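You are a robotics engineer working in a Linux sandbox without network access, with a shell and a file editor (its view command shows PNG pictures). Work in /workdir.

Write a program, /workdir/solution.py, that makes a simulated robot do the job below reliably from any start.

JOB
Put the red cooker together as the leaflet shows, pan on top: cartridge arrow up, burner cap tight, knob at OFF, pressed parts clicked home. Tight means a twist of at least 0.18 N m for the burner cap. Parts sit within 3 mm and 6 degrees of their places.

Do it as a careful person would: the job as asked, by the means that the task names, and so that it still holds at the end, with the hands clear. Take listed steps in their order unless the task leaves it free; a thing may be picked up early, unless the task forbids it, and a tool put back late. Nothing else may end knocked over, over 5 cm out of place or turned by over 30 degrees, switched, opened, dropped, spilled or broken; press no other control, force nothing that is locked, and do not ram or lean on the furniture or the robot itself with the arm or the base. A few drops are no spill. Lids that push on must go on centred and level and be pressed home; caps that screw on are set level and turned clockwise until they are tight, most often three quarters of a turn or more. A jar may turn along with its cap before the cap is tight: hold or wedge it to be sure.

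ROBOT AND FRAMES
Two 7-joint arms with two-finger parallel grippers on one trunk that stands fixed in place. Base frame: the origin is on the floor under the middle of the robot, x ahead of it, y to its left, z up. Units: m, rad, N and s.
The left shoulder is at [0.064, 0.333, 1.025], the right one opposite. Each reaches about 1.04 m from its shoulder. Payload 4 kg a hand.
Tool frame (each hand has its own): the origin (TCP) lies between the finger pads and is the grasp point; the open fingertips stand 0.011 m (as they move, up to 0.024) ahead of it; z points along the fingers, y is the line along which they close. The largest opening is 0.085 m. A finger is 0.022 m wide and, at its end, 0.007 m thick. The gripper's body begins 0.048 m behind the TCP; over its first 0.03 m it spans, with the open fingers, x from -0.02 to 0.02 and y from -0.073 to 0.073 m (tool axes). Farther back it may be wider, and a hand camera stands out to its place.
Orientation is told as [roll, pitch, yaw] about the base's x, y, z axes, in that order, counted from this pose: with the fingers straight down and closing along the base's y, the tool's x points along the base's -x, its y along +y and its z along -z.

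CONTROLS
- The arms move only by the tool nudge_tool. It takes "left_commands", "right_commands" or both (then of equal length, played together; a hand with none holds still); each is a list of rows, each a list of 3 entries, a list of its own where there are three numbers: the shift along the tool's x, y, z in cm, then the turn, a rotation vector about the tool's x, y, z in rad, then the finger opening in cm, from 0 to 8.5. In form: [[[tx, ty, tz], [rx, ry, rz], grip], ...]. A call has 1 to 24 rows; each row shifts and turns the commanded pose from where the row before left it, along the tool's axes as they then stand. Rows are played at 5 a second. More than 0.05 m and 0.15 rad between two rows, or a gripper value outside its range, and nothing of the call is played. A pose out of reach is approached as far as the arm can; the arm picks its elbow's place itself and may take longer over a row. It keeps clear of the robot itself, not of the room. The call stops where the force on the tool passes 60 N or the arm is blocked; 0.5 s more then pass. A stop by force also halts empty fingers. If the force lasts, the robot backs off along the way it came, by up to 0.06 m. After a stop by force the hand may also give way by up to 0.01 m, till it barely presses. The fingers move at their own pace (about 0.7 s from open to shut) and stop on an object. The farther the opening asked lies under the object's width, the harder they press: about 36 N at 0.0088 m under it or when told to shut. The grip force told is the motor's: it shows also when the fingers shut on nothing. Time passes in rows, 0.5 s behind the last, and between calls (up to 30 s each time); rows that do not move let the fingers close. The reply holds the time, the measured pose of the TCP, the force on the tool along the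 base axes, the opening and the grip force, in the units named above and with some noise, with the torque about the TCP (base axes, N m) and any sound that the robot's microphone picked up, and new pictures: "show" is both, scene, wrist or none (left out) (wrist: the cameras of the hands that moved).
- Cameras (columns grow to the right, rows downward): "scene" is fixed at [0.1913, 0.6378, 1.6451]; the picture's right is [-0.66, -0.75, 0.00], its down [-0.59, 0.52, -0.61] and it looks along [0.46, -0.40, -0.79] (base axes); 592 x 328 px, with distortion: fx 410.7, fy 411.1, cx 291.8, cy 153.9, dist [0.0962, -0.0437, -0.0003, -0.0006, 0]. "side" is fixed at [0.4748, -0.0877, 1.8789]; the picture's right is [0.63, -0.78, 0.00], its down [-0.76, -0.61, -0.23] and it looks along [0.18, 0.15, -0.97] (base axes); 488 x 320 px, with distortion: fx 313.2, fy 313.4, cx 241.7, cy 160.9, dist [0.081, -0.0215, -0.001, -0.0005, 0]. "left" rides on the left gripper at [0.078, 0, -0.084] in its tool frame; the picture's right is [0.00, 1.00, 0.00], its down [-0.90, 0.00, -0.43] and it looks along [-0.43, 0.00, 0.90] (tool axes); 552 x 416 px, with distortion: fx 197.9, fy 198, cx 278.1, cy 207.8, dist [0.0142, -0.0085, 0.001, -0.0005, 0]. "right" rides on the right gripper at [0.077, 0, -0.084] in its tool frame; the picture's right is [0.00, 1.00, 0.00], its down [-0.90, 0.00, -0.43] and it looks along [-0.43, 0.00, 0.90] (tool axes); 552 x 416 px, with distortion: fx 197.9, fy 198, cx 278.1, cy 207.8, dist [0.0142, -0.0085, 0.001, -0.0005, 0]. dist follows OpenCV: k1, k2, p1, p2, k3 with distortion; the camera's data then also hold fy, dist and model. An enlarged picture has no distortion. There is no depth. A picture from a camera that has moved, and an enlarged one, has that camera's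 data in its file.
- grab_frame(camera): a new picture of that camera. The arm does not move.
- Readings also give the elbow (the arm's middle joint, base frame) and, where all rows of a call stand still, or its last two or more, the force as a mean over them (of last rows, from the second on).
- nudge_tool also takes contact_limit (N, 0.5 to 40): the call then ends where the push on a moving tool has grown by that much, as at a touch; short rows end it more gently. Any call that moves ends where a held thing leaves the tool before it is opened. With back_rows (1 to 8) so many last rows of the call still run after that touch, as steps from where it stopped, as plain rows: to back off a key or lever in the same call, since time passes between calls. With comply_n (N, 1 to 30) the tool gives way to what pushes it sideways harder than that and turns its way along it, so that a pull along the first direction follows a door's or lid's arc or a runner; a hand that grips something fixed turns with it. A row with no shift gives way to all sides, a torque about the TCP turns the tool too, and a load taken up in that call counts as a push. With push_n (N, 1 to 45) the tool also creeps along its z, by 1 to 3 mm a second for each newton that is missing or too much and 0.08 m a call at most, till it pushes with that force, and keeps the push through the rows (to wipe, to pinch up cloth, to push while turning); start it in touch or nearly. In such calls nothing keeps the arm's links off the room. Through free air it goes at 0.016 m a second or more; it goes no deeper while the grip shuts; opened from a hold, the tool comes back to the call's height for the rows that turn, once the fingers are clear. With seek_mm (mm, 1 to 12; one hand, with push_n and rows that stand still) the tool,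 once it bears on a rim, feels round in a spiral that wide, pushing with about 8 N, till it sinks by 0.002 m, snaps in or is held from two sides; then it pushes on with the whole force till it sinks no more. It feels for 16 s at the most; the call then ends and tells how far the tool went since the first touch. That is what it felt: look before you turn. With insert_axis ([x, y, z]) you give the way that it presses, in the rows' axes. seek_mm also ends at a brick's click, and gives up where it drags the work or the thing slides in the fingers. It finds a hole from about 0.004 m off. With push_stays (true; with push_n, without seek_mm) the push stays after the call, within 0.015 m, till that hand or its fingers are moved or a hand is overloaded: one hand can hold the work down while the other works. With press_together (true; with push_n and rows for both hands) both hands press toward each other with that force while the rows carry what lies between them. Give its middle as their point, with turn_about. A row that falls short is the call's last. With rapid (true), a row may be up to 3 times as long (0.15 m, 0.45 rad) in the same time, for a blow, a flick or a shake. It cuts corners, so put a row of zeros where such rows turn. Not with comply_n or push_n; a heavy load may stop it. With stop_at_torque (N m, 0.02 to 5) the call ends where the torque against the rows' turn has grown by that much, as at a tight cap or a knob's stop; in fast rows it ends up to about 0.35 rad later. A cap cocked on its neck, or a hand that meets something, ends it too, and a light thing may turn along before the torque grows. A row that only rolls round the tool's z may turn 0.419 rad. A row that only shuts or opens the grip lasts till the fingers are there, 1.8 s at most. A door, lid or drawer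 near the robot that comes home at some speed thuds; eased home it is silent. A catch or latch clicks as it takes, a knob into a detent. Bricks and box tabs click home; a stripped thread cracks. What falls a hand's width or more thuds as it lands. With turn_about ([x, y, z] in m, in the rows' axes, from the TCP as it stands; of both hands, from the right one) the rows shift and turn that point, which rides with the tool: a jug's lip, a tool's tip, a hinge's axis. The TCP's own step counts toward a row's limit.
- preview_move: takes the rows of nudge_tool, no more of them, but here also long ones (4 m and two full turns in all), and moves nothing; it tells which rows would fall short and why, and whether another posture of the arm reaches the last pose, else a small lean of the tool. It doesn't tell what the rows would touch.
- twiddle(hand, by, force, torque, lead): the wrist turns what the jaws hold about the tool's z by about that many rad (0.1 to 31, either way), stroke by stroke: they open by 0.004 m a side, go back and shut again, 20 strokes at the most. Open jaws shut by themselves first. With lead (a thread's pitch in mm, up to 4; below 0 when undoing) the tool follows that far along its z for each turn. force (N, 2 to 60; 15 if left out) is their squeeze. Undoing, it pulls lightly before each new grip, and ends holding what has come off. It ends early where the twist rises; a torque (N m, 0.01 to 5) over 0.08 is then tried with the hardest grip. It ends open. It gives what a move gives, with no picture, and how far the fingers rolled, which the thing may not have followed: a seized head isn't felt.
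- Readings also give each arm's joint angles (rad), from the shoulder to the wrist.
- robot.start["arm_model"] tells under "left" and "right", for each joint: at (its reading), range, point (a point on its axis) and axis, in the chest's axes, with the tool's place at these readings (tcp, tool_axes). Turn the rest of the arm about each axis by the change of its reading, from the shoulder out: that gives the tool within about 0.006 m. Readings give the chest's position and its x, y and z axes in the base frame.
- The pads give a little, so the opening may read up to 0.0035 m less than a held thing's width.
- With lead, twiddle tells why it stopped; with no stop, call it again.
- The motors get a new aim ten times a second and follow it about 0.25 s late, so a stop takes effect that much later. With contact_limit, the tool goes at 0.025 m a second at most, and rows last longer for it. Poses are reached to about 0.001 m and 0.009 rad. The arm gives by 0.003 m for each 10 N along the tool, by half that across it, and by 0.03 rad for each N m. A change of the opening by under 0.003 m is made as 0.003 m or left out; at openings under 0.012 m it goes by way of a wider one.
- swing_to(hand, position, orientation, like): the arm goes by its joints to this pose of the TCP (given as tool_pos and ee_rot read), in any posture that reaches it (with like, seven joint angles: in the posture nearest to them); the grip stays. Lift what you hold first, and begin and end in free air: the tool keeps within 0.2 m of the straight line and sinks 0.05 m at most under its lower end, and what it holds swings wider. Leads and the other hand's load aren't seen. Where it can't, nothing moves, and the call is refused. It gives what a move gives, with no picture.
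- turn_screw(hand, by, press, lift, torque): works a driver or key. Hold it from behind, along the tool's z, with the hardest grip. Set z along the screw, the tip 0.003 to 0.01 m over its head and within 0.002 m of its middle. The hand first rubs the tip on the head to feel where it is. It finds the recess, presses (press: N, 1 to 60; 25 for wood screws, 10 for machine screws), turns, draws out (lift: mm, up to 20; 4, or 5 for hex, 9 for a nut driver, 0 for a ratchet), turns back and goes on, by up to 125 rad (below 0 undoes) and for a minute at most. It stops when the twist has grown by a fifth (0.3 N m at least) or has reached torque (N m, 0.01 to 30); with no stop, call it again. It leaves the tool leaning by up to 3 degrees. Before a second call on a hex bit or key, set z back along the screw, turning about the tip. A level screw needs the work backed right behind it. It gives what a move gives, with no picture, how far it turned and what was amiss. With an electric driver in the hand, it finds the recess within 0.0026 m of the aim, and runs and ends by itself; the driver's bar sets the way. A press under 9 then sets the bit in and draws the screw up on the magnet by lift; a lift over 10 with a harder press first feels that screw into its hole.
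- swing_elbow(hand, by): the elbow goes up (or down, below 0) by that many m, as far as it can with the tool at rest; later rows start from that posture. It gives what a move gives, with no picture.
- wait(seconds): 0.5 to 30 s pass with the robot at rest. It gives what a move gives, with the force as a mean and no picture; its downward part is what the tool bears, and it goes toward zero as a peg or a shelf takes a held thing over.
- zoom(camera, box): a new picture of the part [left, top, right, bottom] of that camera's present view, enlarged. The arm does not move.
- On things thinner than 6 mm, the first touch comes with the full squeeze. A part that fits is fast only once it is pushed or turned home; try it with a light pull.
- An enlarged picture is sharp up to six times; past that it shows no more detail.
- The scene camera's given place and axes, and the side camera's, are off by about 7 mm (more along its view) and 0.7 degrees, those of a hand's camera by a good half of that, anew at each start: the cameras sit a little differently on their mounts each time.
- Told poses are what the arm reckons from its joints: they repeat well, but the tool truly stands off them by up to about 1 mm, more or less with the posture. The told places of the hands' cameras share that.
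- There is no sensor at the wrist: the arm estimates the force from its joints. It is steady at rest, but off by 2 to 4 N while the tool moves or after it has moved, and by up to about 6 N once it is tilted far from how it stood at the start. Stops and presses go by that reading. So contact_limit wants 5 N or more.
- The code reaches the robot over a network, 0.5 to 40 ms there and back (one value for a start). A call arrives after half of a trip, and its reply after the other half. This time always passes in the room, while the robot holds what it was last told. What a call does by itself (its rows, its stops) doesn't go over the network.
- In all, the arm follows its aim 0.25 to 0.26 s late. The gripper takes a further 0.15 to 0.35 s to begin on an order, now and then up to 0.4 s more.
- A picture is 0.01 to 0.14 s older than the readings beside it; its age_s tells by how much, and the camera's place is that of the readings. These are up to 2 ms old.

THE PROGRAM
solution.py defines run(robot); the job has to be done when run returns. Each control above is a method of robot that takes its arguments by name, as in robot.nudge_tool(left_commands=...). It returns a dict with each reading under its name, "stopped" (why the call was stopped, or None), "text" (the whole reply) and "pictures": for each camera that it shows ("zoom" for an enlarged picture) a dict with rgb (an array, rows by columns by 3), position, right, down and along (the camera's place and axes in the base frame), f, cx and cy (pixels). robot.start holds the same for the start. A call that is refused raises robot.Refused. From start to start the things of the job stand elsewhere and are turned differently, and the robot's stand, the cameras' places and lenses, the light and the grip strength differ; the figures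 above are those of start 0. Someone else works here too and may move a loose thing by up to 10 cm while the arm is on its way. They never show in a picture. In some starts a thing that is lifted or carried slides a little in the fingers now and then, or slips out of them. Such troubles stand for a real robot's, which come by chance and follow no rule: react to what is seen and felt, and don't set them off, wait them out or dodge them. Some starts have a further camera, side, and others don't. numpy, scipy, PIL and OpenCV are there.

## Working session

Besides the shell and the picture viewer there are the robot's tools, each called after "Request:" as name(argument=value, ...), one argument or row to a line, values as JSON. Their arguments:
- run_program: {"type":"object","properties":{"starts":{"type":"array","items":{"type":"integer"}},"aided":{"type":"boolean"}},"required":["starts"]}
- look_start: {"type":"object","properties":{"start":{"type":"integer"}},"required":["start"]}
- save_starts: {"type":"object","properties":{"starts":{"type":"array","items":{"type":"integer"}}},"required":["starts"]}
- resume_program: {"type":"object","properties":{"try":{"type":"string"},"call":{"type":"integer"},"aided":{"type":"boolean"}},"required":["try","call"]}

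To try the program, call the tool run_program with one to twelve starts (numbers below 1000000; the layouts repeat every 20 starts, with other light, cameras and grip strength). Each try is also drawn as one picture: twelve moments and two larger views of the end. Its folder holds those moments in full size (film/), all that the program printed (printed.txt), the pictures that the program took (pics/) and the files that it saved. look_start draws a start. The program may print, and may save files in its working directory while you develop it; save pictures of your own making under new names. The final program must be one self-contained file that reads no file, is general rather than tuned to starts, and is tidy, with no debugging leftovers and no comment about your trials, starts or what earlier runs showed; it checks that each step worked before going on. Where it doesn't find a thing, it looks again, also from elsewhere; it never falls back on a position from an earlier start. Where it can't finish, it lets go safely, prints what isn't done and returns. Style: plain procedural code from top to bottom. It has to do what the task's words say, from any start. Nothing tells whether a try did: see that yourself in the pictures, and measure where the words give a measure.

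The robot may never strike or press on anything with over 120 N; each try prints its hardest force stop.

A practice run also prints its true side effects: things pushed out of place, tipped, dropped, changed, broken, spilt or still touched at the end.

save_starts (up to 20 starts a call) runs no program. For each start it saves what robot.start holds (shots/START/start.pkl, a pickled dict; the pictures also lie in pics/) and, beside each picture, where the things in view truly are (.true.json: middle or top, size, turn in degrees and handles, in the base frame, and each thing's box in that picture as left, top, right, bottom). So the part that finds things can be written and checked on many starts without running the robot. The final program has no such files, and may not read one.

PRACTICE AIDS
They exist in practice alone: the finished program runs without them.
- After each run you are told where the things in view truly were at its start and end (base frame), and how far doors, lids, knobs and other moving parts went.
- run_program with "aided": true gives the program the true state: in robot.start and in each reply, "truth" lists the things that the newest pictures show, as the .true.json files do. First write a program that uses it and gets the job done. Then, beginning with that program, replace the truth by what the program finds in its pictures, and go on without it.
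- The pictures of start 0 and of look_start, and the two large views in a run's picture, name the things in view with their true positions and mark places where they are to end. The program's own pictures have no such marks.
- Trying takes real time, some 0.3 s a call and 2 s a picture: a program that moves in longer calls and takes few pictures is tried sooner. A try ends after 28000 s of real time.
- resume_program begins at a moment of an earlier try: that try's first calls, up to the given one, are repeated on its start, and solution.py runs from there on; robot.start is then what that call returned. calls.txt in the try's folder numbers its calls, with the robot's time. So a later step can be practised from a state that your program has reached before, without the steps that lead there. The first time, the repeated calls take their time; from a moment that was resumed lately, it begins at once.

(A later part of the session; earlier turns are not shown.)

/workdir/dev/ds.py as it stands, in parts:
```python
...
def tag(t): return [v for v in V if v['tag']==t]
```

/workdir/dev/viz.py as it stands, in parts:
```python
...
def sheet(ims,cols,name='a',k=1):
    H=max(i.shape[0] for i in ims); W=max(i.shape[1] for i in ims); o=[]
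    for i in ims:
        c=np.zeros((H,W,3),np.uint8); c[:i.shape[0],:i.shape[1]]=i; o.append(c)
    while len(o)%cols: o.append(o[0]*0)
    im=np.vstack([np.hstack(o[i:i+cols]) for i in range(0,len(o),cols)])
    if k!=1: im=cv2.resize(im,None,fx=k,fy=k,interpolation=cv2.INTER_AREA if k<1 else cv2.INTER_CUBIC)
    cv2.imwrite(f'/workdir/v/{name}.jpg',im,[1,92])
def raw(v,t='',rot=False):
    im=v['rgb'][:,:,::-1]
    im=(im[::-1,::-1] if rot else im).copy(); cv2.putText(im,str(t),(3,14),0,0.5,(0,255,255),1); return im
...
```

```bash
cd /workdir; cat src/d_shape.py src/e_parts.py src/f_fit.py
```

```text
# ---------------------------------------------------------------- shapes (mm)
# A shape is a list of pieces: convex solids, edge lines to look for, and cones whose outline is looked for.

def solid(corners):
    return [("solid", np.array(corners, float), None)]


def line(*points):
    return [("line", np.array(points, float), None)]


def loop(*points):
    return line(*points, points[0])


def circle(radius, z, sides=48):
    angles = np.arange(sides) * 2 * np.pi / sides
    return np.c_[radius * np.cos(angles), radius * np.sin(angles), np.full(sides, z)]


def rings(*profile):
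    return [piece for radius, z in profile for piece in loop(*circle(radius, z))]


def outline(*profile):
    return [("cone", np.array([[0, 0, z0], [0, 0, z1]], float), (r0, r1))
            for (r0, z0), (r1, z1) in zip(profile, profile[1:])]


def turned(*profile):
    return solid(np.vstack([circle(radius, z, 16) for radius, z in profile]))


def block(xs, ys, zs):
    return solid(list(itertools.product(xs, ys, zs)))


def oblong(xs, ys, z):
    return loop((xs[0], ys[0], z), (xs[1], ys[0], z), (xs[1], ys[1], z), (xs[0], ys[1], z))


def sheet_metal(points, half):
    return solid([(x, y, z) for x, z in points for y in (-half, half)])


def at(shape, position=(0, 0, 0), rotation=(0, 0, 0)):
    pose = frame(position, turn(np.array(rotation) * DEG))
    return [(kind, carry(pose, points), radii) for kind, points, radii in shape]


def round_about(shape, count, first=0):
    return [piece for k in range(count) for piece in at(shape, rotation=(0, 0, first + 360 * k / count))]


def surface_points(corners, spacing):
    hull, found = ConvexHull(corners), [corners]
    for a, b, c in corners[hull.simplices]:
        steps = int(max(np.linalg.norm(b - a), np.linalg.norm(c - a), np.linalg.norm(c - b)) / spacing) + 1
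        u, v = np.mgrid[0:steps + 1, 0:steps + 1].reshape(2, -1, 1) / steps
        found.append((a + u * (b - a) + v * (c - a))[(u + v <= 1 + 1e-9)[:, 0]])
    found = np.vstack(found)
    return found[np.unique(np.round(found / spacing * 1.5), axis=0, return_index=True)[1]]


def model(shape, spacing):
    """Turn a shape into what fitting and clearance checks need, in metres."""
    planes, points, tangents, cones, cloud, corners = [], [], [], [], [], []
    for kind, data, radii in shape:
        if kind == "solid":
            planes.append(np.unique(np.round(ConvexHull(data * MM).equations, 6), axis=0))
            cloud.append(surface_points(data * MM, 4 * MM))
            corners.append(data * MM)
        elif kind == "cone":
            count = int(np.linalg.norm(data[1] - data[0]) / spacing) + 1
            cones.append((data * MM, np.array(radii) * MM, (np.arange(count)[:, None] + 0.5) / count))
        else:
            run = np.r_[0, np.cumsum(np.linalg.norm(np.diff(data, axis=0), axis=1))]
            count = max(int(run[-1] / spacing), 12 if len(data) > 12 else 2)
            stops = (np.arange(count) + 0.5) / count * run[-1]
            points.append(np.array([np.interp(stops, run, column) for column in data.T]).T * MM)
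            tangents.append(unit(np.diff(data, axis=0))[np.searchsorted(run, stops) - 1])
    corners = np.vstack(corners)
    middle = (corners.min(0) + corners.max(0)) / 2
    return {"planes": np.vstack(planes), "first": np.cumsum([0] + [len(p) for p in planes[:-1]]),
            "points": np.vstack(points or [np.zeros((0, 3))]), "tangents": np.vstack(tangents or [np.zeros((0, 3))]),
            "cones": cones, "cloud": np.vstack(cloud), "corners": corners[ConvexHull(corners).vertices],
            "middle": middle, "radius": np.linalg.norm(corners - middle, axis=1).max()}


def finger_tip(width):
    """How far the finger tips stand ahead of the TCP at an opening."""
    return np.sqrt(0.05715 ** 2 - (width / 2 - 0.0048) ** 2) - 0.032


def hand_model(width):
    half, tip = width / 2 / MM, finger_tip(width) / MM
    finger = (block((-11, 11), (half, half + 7), (tip - 37.5, tip))
              + block((-7, 7), (half + 7, half + 14), (tip - 40, tip - 10))
              + solid([(x, y, z) for x in (-14, 14) for y, z in
                       ((half + 2, tip - 39), (half + 20, tip - 37), (half + 34, tip - 58), (66, -70), (6, -70))]))
    marks = [piece for y in (1, -1) for piece in
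             loop(*[(11, y * (half + out), tip - back) for out, back in ((1, 0), (7, 0), (7, 37.5), (1, 37.5))])]
    return model(round_about(finger, 2) + block((-36, 36), (-42, 42), (-130, -62)) + marks, 2)


# Part frames: z along the part's axis, from its foot. The case has x to its back and y to its left.
BURNER, SOCKET, LOCK_PEG, KNOB_PEG = (0, 55), (-36.5, 55), (-79.5, -65.5), (-77, -117)
DECK, WELL_FLOOR = 61, 39.5
PEG = turned((3.9, DECK), (3.9, 70), (2.5, 75)) + outline((3.9, DECK), (3.9, 70)) + rings((2.5, 75))
CASE = (block((-102, 102), (-42, 150), (7, WELL_FLOOR))
        + block((-102, -86), (-42, 150), (7, DECK)) + block((86, 102), (-42, 150), (7, DECK))
        + block((-86, 86), (141, 150), (7, DECK)) + block((-86, 86), (-42, -31), (7, DECK))
        + block((-102, -56.5), (-150, -42), (7, DECK)) + block((92.5, 102), (-150, -42), (7, DECK))
        + block((-56.5, 92.5), (-150, -142), (7, 38)) + block((-56.5, 92.5), (-150, -42), (7, 11))
        + loop(*[(x, y, DECK) for x, y in ((92.5, -149.7), (101.7, -149.7), (101.7, 149.7), (-101.7, 149.7),
                                           (-101.7, -149.7), (-56.5, -149.7), (-56.5, -42), (92.5, -42))])
        + oblong((-86, 86), (-31, 141), DECK) + oblong((-86, 86), (-31, 141), WELL_FLOOR)
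        + oblong((-101.7, 101.7), (-149.7, 149.7), 7)
        + [piece for x in (-101.7, 101.7) for y in (-149.7, 149.7) for piece in line((x, y, 7), (x, y, DECK))]
        + at(turned((22, WELL_FLOOR), (22, 44)) + turned((9, 44), (9, 67), (6.5, 71)) + turned((4, 71), (4, 81), (3, 83))
             + outline((9, 44), (9, 67)) + outline((4, 71), (4, 81))
             + rings((22, WELL_FLOOR), (22, 44), (6.5, 71), (3, 83)), (*BURNER, 0))
        + at(turned((9.2, WELL_FLOOR), (9.2, 48)) + outline((9.2, WELL_FLOOR), (9.2, 48))
             + rings((8.7, 49), (6.3, 47.5)), (*SOCKET, 0))
        + at(PEG, (*LOCK_PEG, 0)) + at(PEG, (*KNOB_PEG, 0)))

PIN = (turned((4.8, 0), (6, 2), (6, 32), (3.5, 35)) + turned((1, 35), (1, 40))
       + outline((4.8, 0), (6, 2), (6, 32), (3.5, 35)) + outline((1, 35), (1, 40)) + rings((4.8, 0), (3.5, 35)))
DRUM = turned((26, 0), (26, 26)) + outline((26, 0), (26, 25)) + rings((26, 0), (25.5, 26), (10, 26))
CAP = turned((27.5, 0), (27.5, 12), (3, 16)) + outline((27.5, 0), (27.5, 12)) + rings((27.5, 0), (27.5, 12))
LEVER = (turned((9, 0), (9, 24)) + outline((9, 0), (9, 24)) + rings((8.8, 0), (4.2, 0), (8.8, 24), (9, 15.5)))
KNOB = (turned((16, 0), (16, 14)) + outline((16, 0), (16, 14)) + rings((16, 0), (15.7, 14))
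        + block((-16, 16), (-4.5, 4.5), (14, 28)) + oblong((-16, 16), (-4.5, 4.5), 28)
        + [piece for x in (-16, 16) for y in (-4.5, 4.5) for piece in line((x, y, 14), (x, y, 28))]
        + oblong((2, 16), (-1.5, 1.5), 28.2))

FLANGE = [(93, -86, 15), (93, 86, 15), (91, 91, 15), (86, 93, 15)]
PLATE = (round_about(solid([(80, -80, 13), (80, 80, 13), (80, -80, 15), (80, 80, 15), (93, -90, 13), (93, 90, 13),
                            (93, -90, 15), (93, 90, 15)]) + block((78, 83), (-80, 80), (0, 14)) + line(*FLANGE), 4)
         + round_about(solid([(r * np.cos(a), r * np.sin(a), z) for r in (48.5, 80) for a in (-0.2, 0.2) for z in (0, 2)]), 16)
         + round_about(block((60, 97), (-5.5, 5.5), (0, 12)), 4, 45) + rings((48, 2)))

PRONG_TOP = [(-33, 45), (24, 45), (27, 50), (33, 50)]
PRONG_SIDE = [(-4, 0), (-4, 15), (-10, 15), (-10, 0), (-16, 0), (-16, 26), (-33, 39)] + PRONG_TOP + [(30, 15), (26, 15), (26, 0)]
PRONG = (sheet_metal([(-16, 15), (30, 15), (32.5, 45), (-16, 45)], 2) + sheet_metal([(-16, 26), (-16, 45), (-33, 45), (-33, 39)], 2)
         + sheet_metal([(24, 45), (27, 50), (33, 50), (32.5, 45)], 2)
         + block((-16, -10), (-2, 2), (0, 15)) + block((-4, 26), (-2, 2), (0, 15))
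         + [piece for y in (-2, 2) for piece in loop(*[(x, y, z) for x, z in PRONG_SIDE])]
         + [piece for x, z in PRONG_TOP for piece in line((x, -2, z), (x, 2, z))])

CARTRIDGE = (turned((32.5, 0), (32.5, 104), (13, 121)) + turned((13, 121), (16, 127)) + turned((2, 127), (2, 135))
             + outline((32.5, 0), (32.5, 104), (13, 121)) + outline((2, 127), (2, 135))
             + rings((32.5, 0), (32.5, 4), (32.5, 100), (16, 127))
             + at(loop((0, -3, 5), (0, -3, 80), (0, -9, 80), (0, 0, 99), (0, 9, 80), (0, 3, 80), (0, 3, 5)), (32.5, 0, 0)))

HOOD = (block((-72.5, 72.5), (-51, 51), (24, 47)) + block((70, 72.5), (-51, 51), (0, 47))
        + block((-70.1, 72.5), (-51, -48), (0, 47)) + block((-70.1, 72.5), (48, 51), (0, 47))
        + block((-22, 22), (-7.5, 7.5), (47, 63)) + oblong((-22, 22), (-7.5, 7.5), 63) + oblong((-22, 22), (-7.5, 7.5), 47)
        + oblong((-72.5, 72.5), (-51, 51), 47) + line((-70.1, -51, 0), (72.5, -51, 0), (72.5, 51, 0), (-70.1, 51, 0))
        + line((-72.5, -51, 24), (-72.5, 51, 24))
        + [piece for y in (-51, 51) for piece in line((72.5, y, 0), (72.5, y, 47))
           + line((-72.5, y, 47), (-72.5, y, 24), (-70.1, y, 24), (-70.1, y, 0))])

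HANDLE_ROOT, HANDLE_RISE = (58, 0, 58), 17
PAN = (turned((53, 0), (54, 3))
       + round_about(solid([(r * np.cos(a), r * np.sin(a), z) for r, z in ((52, 0), (55, 0), (57, 65), (60, 65))
                            for a in (-np.pi / 16, np.pi / 16)]), 16)
       + rings((60, 65), (57, 65), (55, 0)) + outline((55, 0), (60, 65))
       + at(turned((6, 0), (9.5, 45), (9.5, 112)) + outline((6, 0), (9.5, 45), (9.5, 112)) + rings((9.5, 112)),
            HANDLE_ROOT, (0, 90 - HANDLE_RISE, 0)))

MODELS = {"case": model(CASE, 5), "pin": model(PIN, 1.5), "drum": model(DRUM, 3), "cap": model(CAP, 3),
          "plate": model(PLATE, 5), "prong": model(PRONG, 2), "cartridge": model(CARTRIDGE, 4), "hood": model(HOOD, 4),
          "lever": model(LEVER, 1.5), "knob": model(KNOB, 2), "pan": model(PAN, 5)}


# ---------------------------------------------------------------- fitting shapes to pictures

HAND_MODELS = {}


def hand_in(view):
    key = round(view["opening"] / MM * 4)
    if key not in HAND_MODELS:
        HAND_MODELS[key] = hand_model(key * MM / 4)
    return HAND_MODELS[key], view["tool"]


def hidden(points, eye, shape, pose):
    """Which points the shape hides from the eye."""
    back = inverse(pose)
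    eye, points = carry(back, eye), carry(back, points)
    way = unit(eye - points)
    along = np.maximum(((shape["middle"] - points) * way).sum(1, keepdims=True), 0)
    near = np.linalg.norm(points + along * way - shape["middle"], axis=1) < shape["radius"]
    covered = np.zeros(len(points), bool)
    if near.any():
        normals, offsets = shape["planes"][:, :3], shape["planes"][:, 3] + 0.25 * MM
        start = points[near] @ normals.T + offsets
        rate = eye @ normals.T + offsets - start
        share = -start / np.where(abs(rate) < 1e-9, 1e-9, rate)
        enter = np.maximum.reduceat(np.where(rate <= -1e-9, share, 0.004), shape["first"], axis=1)
        leave = np.minimum.reduceat(np.where(rate > -1e-9, share, 1), shape["first"], axis=1)
        covered[near] = (enter < leave).any(1)
    return covered


def edge_points(shape, pose, eye):
    """Points and tangents of the shape's lines and of its cones' outlines as seen from the eye."""
    points, tangents = [shape["points"]], [shape["tangents"]]
    local = carry(inverse(pose), eye)
    for ends, radii, shares in shape["cones"]:
        length = np.linalg.norm(ends[1] - ends[0])
        axis = (ends[1] - ends[0]) / length
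        height = (local - ends[0]) @ axis
        across = local - ends[0] - height * axis
        cosine = (radii[0] + (radii[1] - radii[0]) * height / length) / (np.linalg.norm(across) + 1e-9)
        if abs(cosine) < 0.95:
            for side in (-1, 1):
                out = cosine * unit(across) + side * np.sqrt(1 - cosine ** 2) * np.cross(axis, unit(across))
                a, b = ends + radii[:, None] * out
                points.append(a + shares * (b - a))
                tangents.append(np.tile(unit(b - a), (len(shares), 1)))
    return carry(pose, np.vstack(points)), np.vstack(tangents) @ pose[:3, :3].T


def seen_edges(view, shape, pose, others=()):
    """The edge points in plain sight, their pixels, and their normals in the picture."""
    camera = camera_pose(view)
    points, tangents = edge_points(shape, pose, camera[:3, 3])
    pixels = project(view, points)
    keep = ((pixels > 4) & (pixels < np.array(view["rgb"].shape[1::-1]) - 5)).all(1)
    keep &= (points - camera[:3, 3]) @ camera[:3, 2] > 0.02
    keep &= np.linalg.norm(np.cross(tangents, unit(points - camera[:3, 3])), axis=1) > 0.2
    for other in [(shape, pose), *others] + ([] if shape is hand_in(view)[0] else [hand_in(view)]):
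        keep[keep] = ~hidden(points[keep], camera[:3, 3], *other)
    along = unit(project(view, points[keep] + 1e-4 * tangents[keep]) - pixels[keep])
    return points[keep], pixels[keep], along[:, ::-1] * [1, -1]


def sample(image, pixels):
    flat = np.asarray(pixels, np.float32).reshape(len(pixels), -1, 2)
    values = cv2.remap(image, flat, None, cv2.INTER_LINEAR, borderMode=cv2.BORDER_REPLICATE)
    return values.reshape(*np.shape(pixels)[:-1], -1)


def shades(view):
    if "shades" not in view:
        view["shades"] = np.log(cv2.GaussianBlur(view["rgb"].astype(np.float32), (0, 0), 0.8) + 25)
    return view["shades"]


def edges_across(view, pixels, normals, reach):
    """Offsets and strengths (0 to 1) of the best few picture edges along each normal."""
    steps = np.arange(-reach - 2, reach + 3)
    along = normals[:, None, None, ::-1] * [1, -1] * np.array([-3, -1.5, 0, 1.5, 3])[:, None]
    grid = pixels[:, None, None] + normals[:, None, None] * steps[:, None, None] + along
    profile = sample(shades(view), grid).mean(2)
    slope = np.linalg.norm(profile[:, 2:] - profile[:, :-2], axis=2)
    before, middle, after = slope[:, :-2], slope[:, 1:-1], slope[:, 2:]
    peaks = np.where((middle >= before) & (middle > after), middle, 0)
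    offsets = steps[2:-2] + 0.5 * (before - after) / np.minimum(before - 2 * middle + after, -1e-6) * (peaks > 0)
    best = np.argsort(-peaks, axis=1)[:, :6]
    peaks = np.take_along_axis(peaks, best, 1)
    return np.take_along_axis(offsets, best, 1), peaks ** 2 / (peaks ** 2 + 0.1 ** 2)


def measure_edges(view, shape, pose, others, reach):
    """Edge candidates in metres across each model edge, and the direction in which each is measured."""
    points, pixels, normals = seen_edges(view, shape, pose, others)
    if len(points) < 6:
        return None
    camera = camera_pose(view)
    local = carry(inverse(camera), points)
    scale = view["f"] / local[:, 2]
    offsets, strengths = edges_across(view, pixels, normals, int(np.clip(reach * scale.mean(), 4, 40)))
    ways = np.c_[normals, -(normals * local[:, :2]).sum(1) / local[:, 2]] @ camera[:3, :3].T
    return {"points": points, "ways": ways, "offsets": offsets / scale[:, None], "strengths": strengths, "pixel": 1 / scale}


def solve_edges(measures, slopes, weight, prior, reach):
    """The change of the unknowns that brings most model edges onto picture edges."""
    offsets, strengths, pixel = (np.concatenate([m[key] for m in measures]) for key in ("offsets", "strengths", "pixel"))
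    slopes, change = np.vstack(slopes), np.zeros(len(prior))
    share = np.concatenate([np.full(len(m["pixel"]), min(1, 40 / len(m["pixel"]))) for m in measures])
    for width in reach * np.array([0.5, 0.4, 0.3, 0.22, 0.16, 0.12, 0.09, 0.07]):
        blur = np.maximum(width, np.hypot(pixel, 0.15 * MM))
        miss = offsets - (slopes @ change)[:, None]
        belief = strengths * np.exp(-0.5 * (miss / blur[:, None]) ** 2)
        total = belief.sum(1)
        trust = share * total / (total + 0.15) / (pixel ** 2 + (0.2 * MM) ** 2)
        pull = (belief * miss).sum(1) / (total + 1e-12)
        change += np.linalg.solve((slopes.T * trust) @ slopes + weight, slopes.T @ (trust * pull) - weight @ (prior + change))
    return change


def agreement(measure):
    blur = np.hypot(1.2 * measure["pixel"], 0.35 * MM)[:, None]
    return (measure["strengths"] * np.exp(-0.5 * (measure["offsets"] / blur) ** 2)).max(1)


def fit(shape, pose, views, slack, others=(), reaches=(6, 3, 1.5), axes=np.eye(3), anchor=None):
    """Refine a pose on the views' edges. `slack` gives its leeway from `anchor` along and about `axes` (mm, degrees).

    Earlier views may shift a little against the last, as the arm's readings do. Returns the pose and a score.
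    """
    anchor = pose if anchor is None else anchor
    leeway = np.r_[np.multiply(slack, [MM] * 3 + [DEG] * 3), np.full(3 * len(views) - 3, 0.8 * MM), np.full(3, 1e-6)]
    weight, drift = np.diag(leeway ** -2.0), np.zeros((len(views), 3))

    def measured(reach):
        found = [(k, measure_edges(view, shape, shifted(pose, drift[k]), others, reach)) for k, view in enumerate(views)]
        return [(k, measure) for k, measure in found if measure]

    for reach in reaches:
        middle, found, slopes = carry(pose, shape["middle"]), measured(reach * MM), []
        if not found:
            return pose, 0.0
        for k, measure in found:
            slope = np.zeros((len(measure["ways"]), len(leeway)))
            slope[:, :6] = np.c_[measure["ways"] @ axes, np.cross(measure["points"] - middle, measure["ways"]) @ axes]
            slope[:, 6 + 3 * k:9 + 3 * k] = measure["ways"]
            slopes.append(slope)
        prior = np.r_[(middle - carry(anchor, shape["middle"])) @ axes, turn_vector(pose @ inverse(anchor)) @ axes, drift.ravel()]
        change = solve_edges([measure for _, measure in found], slopes, weight, prior, reach * MM)
        pose = frame(middle + axes @ change[:3], turn(axes @ change[3:6])) @ frame(-middle) @ pose
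        drift += change[6:].reshape(-1, 3)
    scores = [agreement(measure) for _, measure in measured(1.5 * MM)]
    return pose, float(np.concatenate(scores + [np.zeros(5)]).mean())
```

```bash
cd /workdir; cat dev/lib.py dev/ds.py dev/viz.py dev/mm.py solution.py; head -c 3500 dev/all.txt; ls runs; cat /workdir/shots/0/pics/000_scene.true.json | head -c 2500
```

```text
import glob as _g, pickle, json, time, sys, os
for _f in sorted(_g.glob('/workdir/src/[a-y]_*.py')): exec(compile(open(_f).read(),_f,'exec'))
np.set_printoptions(precision=4,suppress=True,linewidth=200)
def T(name,r=None):
    r=r or S['robot'].start
    return [t for t in r['truth'] if name in t['name']]
def rundir(d):
    if d=='last': return sorted(_g.glob('/workdir/runs/*'))[-1]
    return d if os.path.exists(d) else _g.glob('/workdir/runs/'+d+'*')[0]
exec(open('/workdir/dev/lib.py').read())
V,M=pickle.load(open(rundir('007')+'/views.pkl','rb')); S.update(M)
for v in V:
    v['told']=v['tool']
    if 'read' in v: v['tool']=v['read']
for h in HANDS: S['mount'][h]=pickle.load(open(f'/workdir/dev/mount_{h}_read.pkl','rb'))
if os.path.exists('/workdir/dev/cal007.pkl'):
    c=pickle.load(open('/workdir/dev/cal007.pkl','rb')); S['mount']=c['mount']
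    for v,t in zip(V,c['tools']): v['tool']=t
exec(open('/workdir/dev/viz.py').read())
def tag(t): return [v for v in V if v['tag']==t]
def ortho(v,P,ur,vr,k,grid=10,ax=(1,0),flip=(-1,-1),level=0):
    """plane of frame P; picture x along axis ax[0], y along ax[1]; mm"""
    us=np.arange(ur[0],ur[1],1/k)[::flip[0]]; vs=np.arange(vr[0],vr[1],1/k)[::flip[1]]
    U,W=np.meshgrid(us,vs); X=np.full(U.shape+(3,),float(level)); X[...,ax[0]]=U; X[...,ax[1]]=W
    p=project(v,carry(P,X*MM)).astype(np.float32)
    im=cv2.remap(v['rgb'],p[...,0],p[...,1],cv2.INTER_CUBIC)[:,:,::-1].copy(); o=im.copy()
    for g in range(int(np.ceil(ur[0]/grid))*grid,int(ur[1]),grid):
        x=int(np.argmin(abs(us-g))); cv2.line(o,(x,0),(x,o.shape[0]),(255,255,0),1); cv2.putText(im,str(g),(x-8,10),0,0.33,(0,255,255),1); cv2.putText(o,str(g),(x-8,10),0,0.33,(0,255,255),1)
    for g in range(int(np.ceil(vr[0]/grid))*grid,int(vr[1]),grid):
        y=int(np.argmin(abs(vs-g))); cv2.line(o,(0,y),(o.shape[1],y),(255,255,0),1); cv2.putText(im,str(g),(0,y+3),0,0.33,(0,255,255),1); cv2.putText(o,str(g),(0,y+3),0,0.33,(0,255,255),1)
    return cv2.addWeighted(im,0.75,o,0.25,0)
def sheet(ims,cols,name='a',k=1):
    H=max(i.shape[0] for i in ims); W=max(i.shape[1] for i in ims); o=[]
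    for i in ims:
        c=np.zeros((H,W,3),np.uint8); c[:i.shape[0],:i.shape[1]]=i; o.append(c)
    while len(o)%cols: o.append(o[0]*0)
    im=np.vstack([np.hstack(o[i:i+cols]) for i in range(0,len(o),cols)])
    if k!=1: im=cv2.resize(im,None,fx=k,fy=k,interpolation=cv2.INTER_AREA if k<1 else cv2.INTER_CUBIC)
    cv2.imwrite(f'/workdir/v/{name}.jpg',im,[1,92])
def raw(v,t='',rot=False):
    im=v['rgb'][:,:,::-1]
    im=(im[::-1,::-1] if rot else im).copy(); cv2.putText(im,str(t),(3,14),0,0.5,(0,255,255),1); return im
def tri(obs,P=None):
    A=np.zeros((3,3));b=np.zeros(3);L=[]
    for v,p in obs:
        r=rays(v,np.array(p,float)); c=camera_pose(v)[:3,3]; Q=np.eye(3)-np.outer(r,r); A+=Q;b+=Q@c;L.append((Q,c))
    X=np.linalg.solve(A,b); e=max(np.linalg.norm(Q@(X-c)) for Q,c in L)
    if P is not None: X=carry(inverse(P),X)
    return np.round(X*1e3,1),round(e*1e3,1)
def picks(views,cols,pts,P,rot=True,k=1):
    for name,ps in pts.items():
        o=[]
        for x,y in ps:
            x,y=x/k,y/k; v=views[int(y//416)*cols+int(x//552)]; p=np.array([x%552,y%416])
            o.append((v,np.array([551,415])-p if rot else p))
        print(name,*tri(o,P))
def over(v,items,t='',others=(),k=1,crop=None):
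    im=v['rgb'][:,:,::-1].copy()
    if k!=1: im=cv2.resize(im,None,fx=k,fy=k,interpolation=cv2.INTER_CUBIC)
    allp=[]
    for sh,P in items:
        sh=MODELS[sh] if isinstance(sh,str) else sh
        pts,px,n=seen_edges(v,sh,P,others); allp.append(px)
        for p in (px+0.5)*k-0.5: cv2.circle(im,tuple(int(round(c*8)) for c in p),7,(0,255,0),-1,cv2.LINE_AA,3)
    if crop and len(np.vstack(allp)):
        a=np.vstack(allp)*k; c=(a.min(0)+a.max(0))/2; r=max((a.max(0)-a.min(0)).max()*0.62,30)
        im=cv2.warpAffine(im,np.array([[crop/2/r,0,crop/2-c[0]*crop/2/r],[0,crop/2/r,crop/2-c[1]*crop/2/r]]),(crop,crop),flags=cv2.INTER_AREA)
    cv2.putText(im,str(t),(3,14),0,0.45,(0,255,255),1); return im
def ps(P): return np.r_[P[:3,3]*1e3,Rotation.from_matrix(P[:3,:3]).as_euler('xyz')/DEG].round(1)
import cv2,glob,numpy as np,sys,os
# usage: mm.py rundir|last pattern cols [first last] [rot] 
a=sys.argv
d=a[1]
if d=='last': d=sorted(glob.glob('/workdir/runs/*'))[-1]
elif not os.path.exists(d): d=glob.glob('/workdir/runs/'+d+'*')[0]
f=sorted(glob.glob(d+'/pics/*'+a[2]+'*.png')+glob.glob(d+'/*'+a[2]+'*.jpg'))
f=[x for x in f if '/000_' not in x]
cols=int(a[3])
if len(a)>4 and a[4]!='-':
    sel=[]
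    for part in a[4].split(','):
        if ':' in part: lo,hi=part.split(':'); sel+=f[int(lo or 0):int(hi) if hi else None]
        else: sel.append(f[int(part)])
    f=sel
rot=len(a)>5 and a[5]=='r'
k=float(a[6]) if len(a)>6 else 1
ims=[]
for x in f:
    im=cv2.imread(x)
    if rot: im=im[::-1,::-1].copy()
    c=np.zeros((416,552,3),np.uint8); s=min(416/im.shape[0],552/im.shape[1]); im=cv2.resize(im,None,fx=s,fy=s,interpolation=cv2.INTER_AREA)[:416,:552]; c[:im.shape[0],:im.shape[1]]=im
    c=cv2.resize(c,None,fx=k,fy=k,interpolation=cv2.INTER_AREA)
    cv2.putText(c,os.path.basename(x)[:-4],(3,14),0,0.5,(0,255,255),1); ims.append(c)
while len(ims)%cols: ims.append(ims[0]*0)
cv2.imwrite('/workdir/v/a.jpg',np.vstack([np.hstack(ims[i:i+cols]) for i in range(0,len(ims),cols)]),[1,90])
print(d,len(f))
exec(open('/workdir/dev/lib.py').read())
def run(robot):
    begin(robot); t0=time.time(); V=[]
    for h,y in(('right',-0.3),('left',0.35)):
        swing_arm(h,frame([0.5,y,1.08],tool_axes(np.zeros(3),0)))
        print(h,S['read'][h+'_joint angles'],S['read']['t'],tool_pose(h)[:3,3])
    def shots(h,tg,dist,items,views):
        for sl,az,tw in views:
            P=looking_pose(h,tg,dist,sl*DEG,az*DEG,tw*DEG)
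            m=reach_margin(h,P)
            if m<0 or P[2,3]<0.88: print('skip',sl,az,tw,round(m,2),P[2,3]); continue
            A=S['aim'][h]; hi=max(A[2,3],P[2,3],0.95)
            r=move(h,frame([*A[:2,3],hi],A[:3,:3]),frame([*P[:2,3],hi],P[:3,:3]),P,rest=2)
            e=inverse(P)@tool_pose(h)
            for name,c,rad in items:
                v=look(h,ball(c,rad)); v['tag']=name; v['read']=tool_pose(h); v['q']=S['read'][h+'_joint angles']; V.append(v)
            d=inverse(v['read'])@v['tool']
            print(len(V),sl,az,tw,np.round(S['read'][h+'_joint angles'],2),np.round(arm_state(h,P),2),np.round(e[:3,3]*1e3,1),np.round(d[:3,3]*1e3,1),np.round(turn_vector(d)*1e3,1),r['stopped'])
    c=np.array([0.685,0.075,0.79])
    views=[(0,0,0),(0,0,-70),(0,0,70),(25,180,0),(35,180,150),(35,180,-150),(50,180,-150),(35,90,90),(35,-90,-90),(35,135,135),(35,-135,-135),(50,90,90),(50,-90,-90),(20,0,0),(25,45,45),(25,-45,-45)]
    shots('left',c+[0,0.03,0],0.24,[('case',c,0.17),('well',c+[0,0.05,0],0.11),('post',c+[-0.015,0.05,0.005],0.04),('bay',c+[0,-0.1,0],0.11),('pegs',c+[-0.08,-0.1,0.02],0.05)],views)
    c=np.array([0.725,0.481,0.759])
    shots('left',c+[-0.03,-0.07,0],0.24,[('plate',c,0.13),('prong',[0.68,0.286,0.777],0.05),('slot',c+[-0.05,-0.04,0],0.05)],[(0,0,0),(35,180,150),(50,180,-150),(35,90,90),(35,-90,-90),(35,135,135),(35,-135,-135)])
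    c=np.array([0.55,0.41,0.76])
    shots('left',c,0.24,[('drum',[0.531,0.528,0.765],0.04),('cap',[0.551,0.409,0.76],0.04),('knob',[0.56,0.34,0.766],0.03),('lever',[0.505,0.304,0.749],0.02),('pin',[0.634,0.341,0.758],0.03)],[(0,0,0),(35,180,150),(50,180,-150),(35,90,90),(50,-90,-90),(30,0,0)])
    move('left',frame([0.5,0.4,1.08],tool_axes(np.zeros(3),0)))
    for w in (0.085,0.07,0.055,0.04,0.025,0.012,0.004,0):
        set_grip('left',w); follow('left',[S['aim']['left']]*2)
        for rad in (0.2,0.06,0.035):
            v=look('left',carry(tool_pose('left'),ball([0,0,0],rad))); v['tag']='hand'; V.append(v)
    c=np.array([0.685,-0.2,0.79])
    shots('right',c,0.27,[('rcase',[0.685,0.075,0.79],0.17),('cart',[0.599,-0.183,0.786],0.09),('hood',[0.76,-0.165,0.783],0.1),('pan',[0.716,-0.31,0.801],0.13)],[(0,0,0),(0,0,80),(35,180,150),(55,180,-150),(35,90,90),(50,-90,-90),(35,135,135),(45,-135,-135),(20,0,0)])
    pickle.dump((V,{k:S[k] for k in('mount','told_mount','lens')}),open('views.pkl','wb'))
    print(time.time()-t0)
--- 0 {'scene': ((328, 592), 410.7, [0.19, 0.64, 1.65]), 'right': ((416, 552), 197.9, [0.37, -0.11, 1.13]), 'left': ((416, 552), 197.9, [0.36, 0.33, 1.2]), 'side': ((320, 488), 313.2, [0.47, -0.09, 1.88])} [0.0, -0.0, 1.0247]
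    burner cap [0.585, 0.455, 0.76] [0.056, 0.056, 0.016] -91.0 0 [0.752, 0.768] 
    burner drum [0.609, 0.588, 0.762] [0.052, 0.052, 0.026] -18.0 24 [0.737, 0.787] 
    cartridge hood [0.779, -0.125, 0.783] [0.102, 0.145, 0.063] -97.0 0 [0.752, 0.815] 
    cooker board [0.69, 0.118, 0.763] [0.92, 0.33, 0.046] -91.0 0 [0.74, 0.786] 
    lever grip [0.493, 0.235, 0.749] [0.018, 0.018, 0.024] -134.0 90 [0.736, 0.761] 
    little custard pan [0.716, -0.272, 0.801] [0.228, 0.12, 0.099] 179.0 0 [0.752, 0.851] [[0.644, -0.271, 0.832]]
    pan prong [0.688, 0.324, 0.777] [0.066, 0.004, 0.05] -91.0 0 [0.752, 0.802] 
    pan prong [0.733, 0.323, 0.777] [0.066, 0.004, 0.05] -91.0 0 [0.752, 0.802] 
    pan prong [0.778, 0.323, 0.777] [0.066, 0.004, 0.05] -91.0 0 [0.752, 0.802] 
    pan prong [0.823, 0.322, 0.777] [0.066, 0.004, 0.05] -91.0 0 [0.752, 0.802] 
    pointer knob [0.569, 0.38, 0.766] [0.032, 0.032, 0.028] -41.0 0 [0.752, 0.78] 
    red cooker case [0.69, 0.113, 0.794] [0.3, 0.204, 0.083] -91.0 0 [0.752, 0.835] 
    short orange cartridge [0.601, -0.143, 0.786] [0.065, 0.065, 0.135] 179.0 90 [0.753, 0.82] 
    spark pin [0.533, 0.073, 0.758] [0.012, 0.012, 0.04] -138.0 90 [0.752, 0.764] 
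    square drip plate [0.792, 0.514, 0.759] [0.186, 0.186, 0.015] 5.0 0 [0.752, 0.767] 
--- 1 {'scene': ((328, 592), 387.6, [0.38, -0.85, 1.47]), 'right': ((416, 552), 197.9, [0.38, -0.07, 1.18]), 'left': ((416, 552), 197.9, [0.43, 0.37, 1.13]), 'side': ((320, 488), 379.5, [0.39, 0.07, 1.98])} [-0.0001, -0.0001, 1.0248]
    burner cap [0.575, 0.415, 0.76] [0.056, 0.056, 0.016] -90.0 0 [0.752, 0.768] 
    burner drum [0.566, 0.539, 0.765] [0.052, 0.052, 0.026] 87.0 0 [0.752, 0.778] 
    cartridge hood [0.76, -0.165, 0.783] [0.102, 0.145, 0.063] 90.0 0 [0.752, 0.815] 
    cooker board [0.685, 0.08, 0.763] [0.92, 0.33, 0.046] -90.0 0 [0.74, 0.786] 
    lever grip [0.585, 0.267, 0.761] [0.018, 0.018, 0.024] -33.0 87 [0.749, 0.773] 
    little custard pan [0.734, -0.424, 0.78] [0.228, 0.12, 0.099] -161.0 37 [0.664, 0.897] [[0.666, -0.457, 0.766]]
    pan prong [0.68, 0.286, 0.777] [0.066, 0.004, 0.05] -90.0 0 [0.752, 0.802] 
    pan prong [0.725, 0.286, 0.777] [0.066, 0.004, 0.05] -90.0 0 [0.752, 0.802] 
    pan prong [0.77, 0.286, 0.777] [0.066, 0.004, 0.05] -90.0 0 [0.752, 0.802] 
    pan prong [0.815, 0.286, 0.777] [0.066, 0.004, 0.05] -90.0 0 [0.752, 0.802] 
    pointer knob [0.492, 0.346, 0.756] [0.032, 0.032, 0.028] 83.0 90 [0.738, 0.773] 
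    red cooker case [0.685, 0.075, 0.794] [0.3, 0.204, 0.083] -90.0 0 [0.752, 0.835] 
    short orange cartridge [0.599, -0.183, 0.786] [0.065, 0.065, 0.135] 180.0 90 [0.753, 0.82] 
    spark pin [0.503, 0.008, 0.749] [0.012, 0.012, 0.04] -169.0 79 [0.739, 0.76] 
    square drip plate [0.749, 0.5, 0.759] [0.186, 0.186, 0.015] -17.0 0 [0.752, 0.767] 
--- 2 {'scene': ((328, 592), 357.1, [0.26, 0.8, 1.46]), 'right': ((416, 552), 197.9, [0.38, -0.06, 1.1]), 'left': ((416, 552), 197.9, [0.33, 0.22, 1.17]), 'side': ((320, 488), 332.8, [0.42, 0.29, 1.89])} [0.0002, -0.0, 1.0249]
    burner cap [0.53, 0.452, 0.759] [0.056, 0.056, 0.016] 41.0 26 [0.735, 0.784] 
    burner drum [0.614, 0.536, 0.765] [0.052, 0.052, 0.026] -172.0 0 [0.752, 0.778] 
    cartridge hood [0.768, -0.157, 0.783] [0.102, 0.145, 0.0002_start1
003_start0
004_start0
005_start0
006_start3
007_start3
{"time_s": 0.0, "things": [{"name": "red cooker case", "centre": [0.69, 0.113, 0.794], "size": [0.3, 0.204, 0.083], "yaw": -91.0, "tilt": 0, "foot_top_z": [0.752, 0.835], "box": [247, 103, 364, 199]}, {"name": "burner drum", "centre": [0.609, 0.588, 0.762], "size": [0.052, 0.052, 0.026], "yaw": -18.0, "tilt": 24, "foot_top_z": [0.737, 0.787], "box": [165, 264, 193, 290]}, {"name": "square drip plate", "centre": [0.792, 0.514, 0.759], "size": [0.186, 0.186, 0.015], "yaw": 5.0, "tilt": 0, "foot_top_z": [0.752, 0.767], "box": [112, 162, 219, 252]}, {"name": "pan prong", "centre": [0.823, 0.322, 0.777], "size": [0.066, 0.004, 0.05], "yaw": -91.0, "tilt": 0, "foot_top_z": [0.752, 0.802], "box": [211, 140, 232, 162]}, {"name": "pan prong", "centre": [0.778, 0.323, 0.777], "size": [0.066, 0.004, 0.05], "yaw": -91.0, "tilt": 0, "foot_top_z": [0.752, 0.802], "box": [220, 150, 243, 172]}, {"name": "pan prong", "centre": [0.733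, 0.323, 0.777], "size": [0.066, 0.004, 0.05], "yaw": -91.0, "tilt": 0, "foot_top_z": [0.752, 0.802], "box": [231, 161, 253, 183]}, {"name": "pan prong", "centre": [0.688, 0.324, 0.777], "size": [0.066, 0.004, 0.05], "yaw": -91.0, "tilt": 0, "foot_top_z": [0.752, 0.802], "box": [242, 172, 263, 194]}, {"name": "short orange cartridge", "centre": [0.601, -0.143, 0.786], "size": [0.065, 0.065, 0.135], "yaw": 179.0, "tilt": 90, "foot_top_z": [0.753, 0.82], "box": [388, 97, 419, 134]}, {"name": "cartridge hood", "centre": [0.779, -0.125, 0.783], "size": [0.102, 0.145, 0.063], "yaw": -97.0, "tilt": 0, "foot_top_z": [0.752, 0.815], "box": [373, 84, 380, 99]}, {"name": "little custard pan", "centre": [0.716, -0.272, 0.801], "size": [0.228, 0.12, 0.099], "yaw": 179.0, "tilt": 0, "foot_top_z": [0.752, 0.851], "handles": [[0.644, -0.271, 0.832]], "box": [374, 44, 435, 85]}, {"name": "spark pin", "centre": [0.533, 0.073, 0.758], "size": [0.012, 0.012, 0.04], "yaw": -138.0, "tilt": 90, "foot_top_z": [0.752, 0.764], "box": [362, 167, 367, 180]}, {"name": "burner cap", "centre": [0.585, 0.455, 0.76], "size": [0.056, 0.056, 0.016], "yaw": -91.0, "tilt": 0, "foot_top_z": [0.752, 0.768], "box": [223, 236, 248, 261]}, {"name": "pointer knob", "centre": [0.569, 0.38, 0.766], "size": [0.032, 0.032, 0.028], "yaw": -41.0, "tilt": 0, "foot_top_z": [0.752, 0.78], "box": [259, 225, 272, 241]}, {"name": "lever grip", "centre": [0.493, 0.235, 0.749], "size": [0.018, 0.018, 0.024], "yaw": -134.0, "tilt": 90, "foot_top_z": [0.736, 0.761], "box": [327, 215, 335, 227]}, {"nam
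```

View /workdir/start0/pics/000_scene.png

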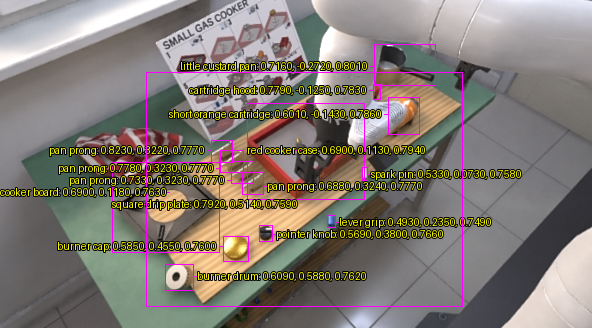

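```bash
cd /workdir; ls runs/005_start0/pics | head -60 | tr '\n' ' '; cat > dev/t1.py <<'E'
exec(open('/workdir/dev/ds.py').read())
ims=[raw(tag('case')[0],'case',True),raw(tag('case')[4],'case'),raw(tag('plate')[0],'plate',True),raw(tag('rcase')[0],'rcase',True),raw(tag('hood')[2],'hood'),raw(tag('pan')[2],'pan'),raw(tag('knob')[1],'knob'),raw(tag('lever')[1]),raw(tag('pin')[1]),raw(tag('prong')[1]),raw(tag('hand')[1]),raw(tag('hand')[13])]
sheet(ims,3,k=0.8)
E
python3 dev/t1.py
```

```text
000_left.json 000_left.png 000_right.json 000_right.png 000_scene.json 000_scene.png 000_side.json 000_side.png 002_left.json 002_left.png 004_zoom.json 004_zoom.png 005_zoom.json 005_zoom.png 006_zoom.json 006_zoom.png 007_zoom.json 007_zoom.png 008_zoom.json 008_zoom.png 009_zoom.json 009_zoom.png 010_zoom.json 010_zoom.png 011_zoom.json 011_zoom.png 012_zoom.json 012_zoom.png 013_zoom.json 013_zoom.png 014_zoom.json 014_zoom.png 015_zoom.json 015_zoom.png 017_zoom.json 017_zoom.png 019_zoom.json 019_zoom.png 021_zoom.json 021_zoom.png 023_zoom.json 023_zoom.png 026_zoom.json 026_zoom.png 028_zoom.json 028_zoom.png 030_zoom.json 030_zoom.png 033_zoom.json 033_zoom.png 035_zoom.json 035_zoom.png 038_zoom.json 038_zoom.png 043_zoom.json 043_zoom.png 048_zoom.json 048_zoom.png 052_zoom.json 052_zoom.png 
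```

View /workdir/v/a.jpg

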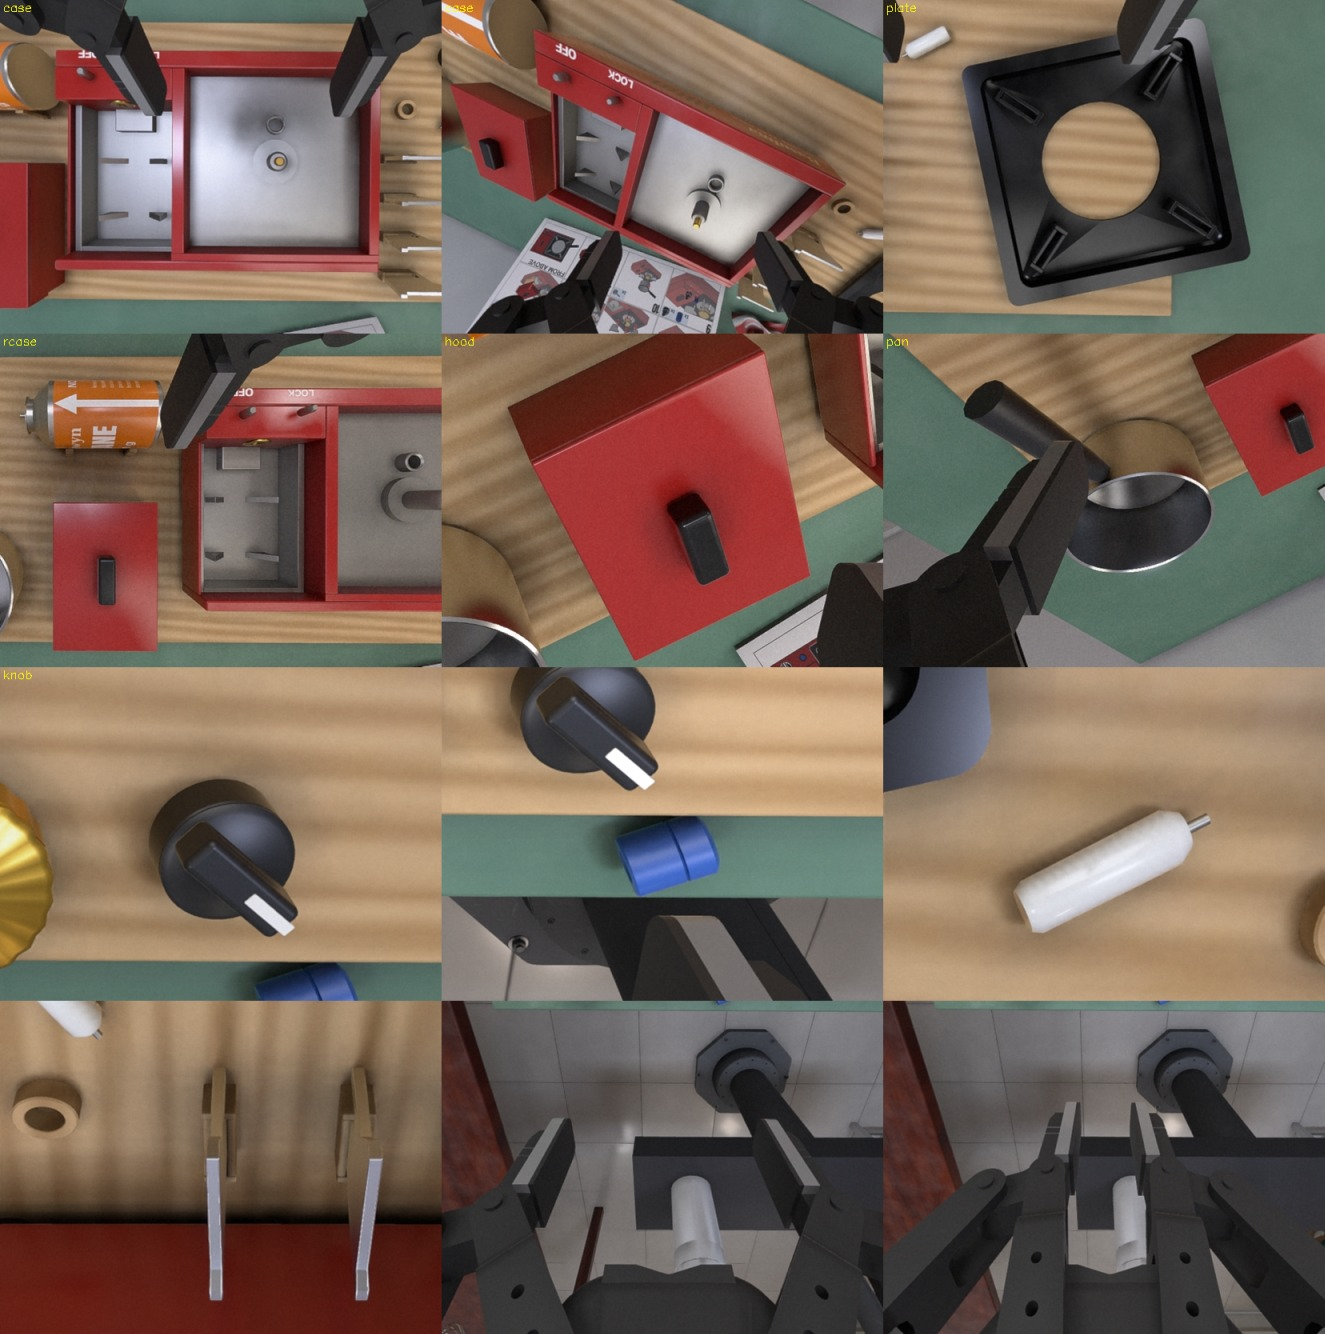

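```bash
cd /workdir; python3 dev/mm.py 005 zoom 4 0:12 n 0.8
```

```text
/workdir/runs/005_start0 12
```

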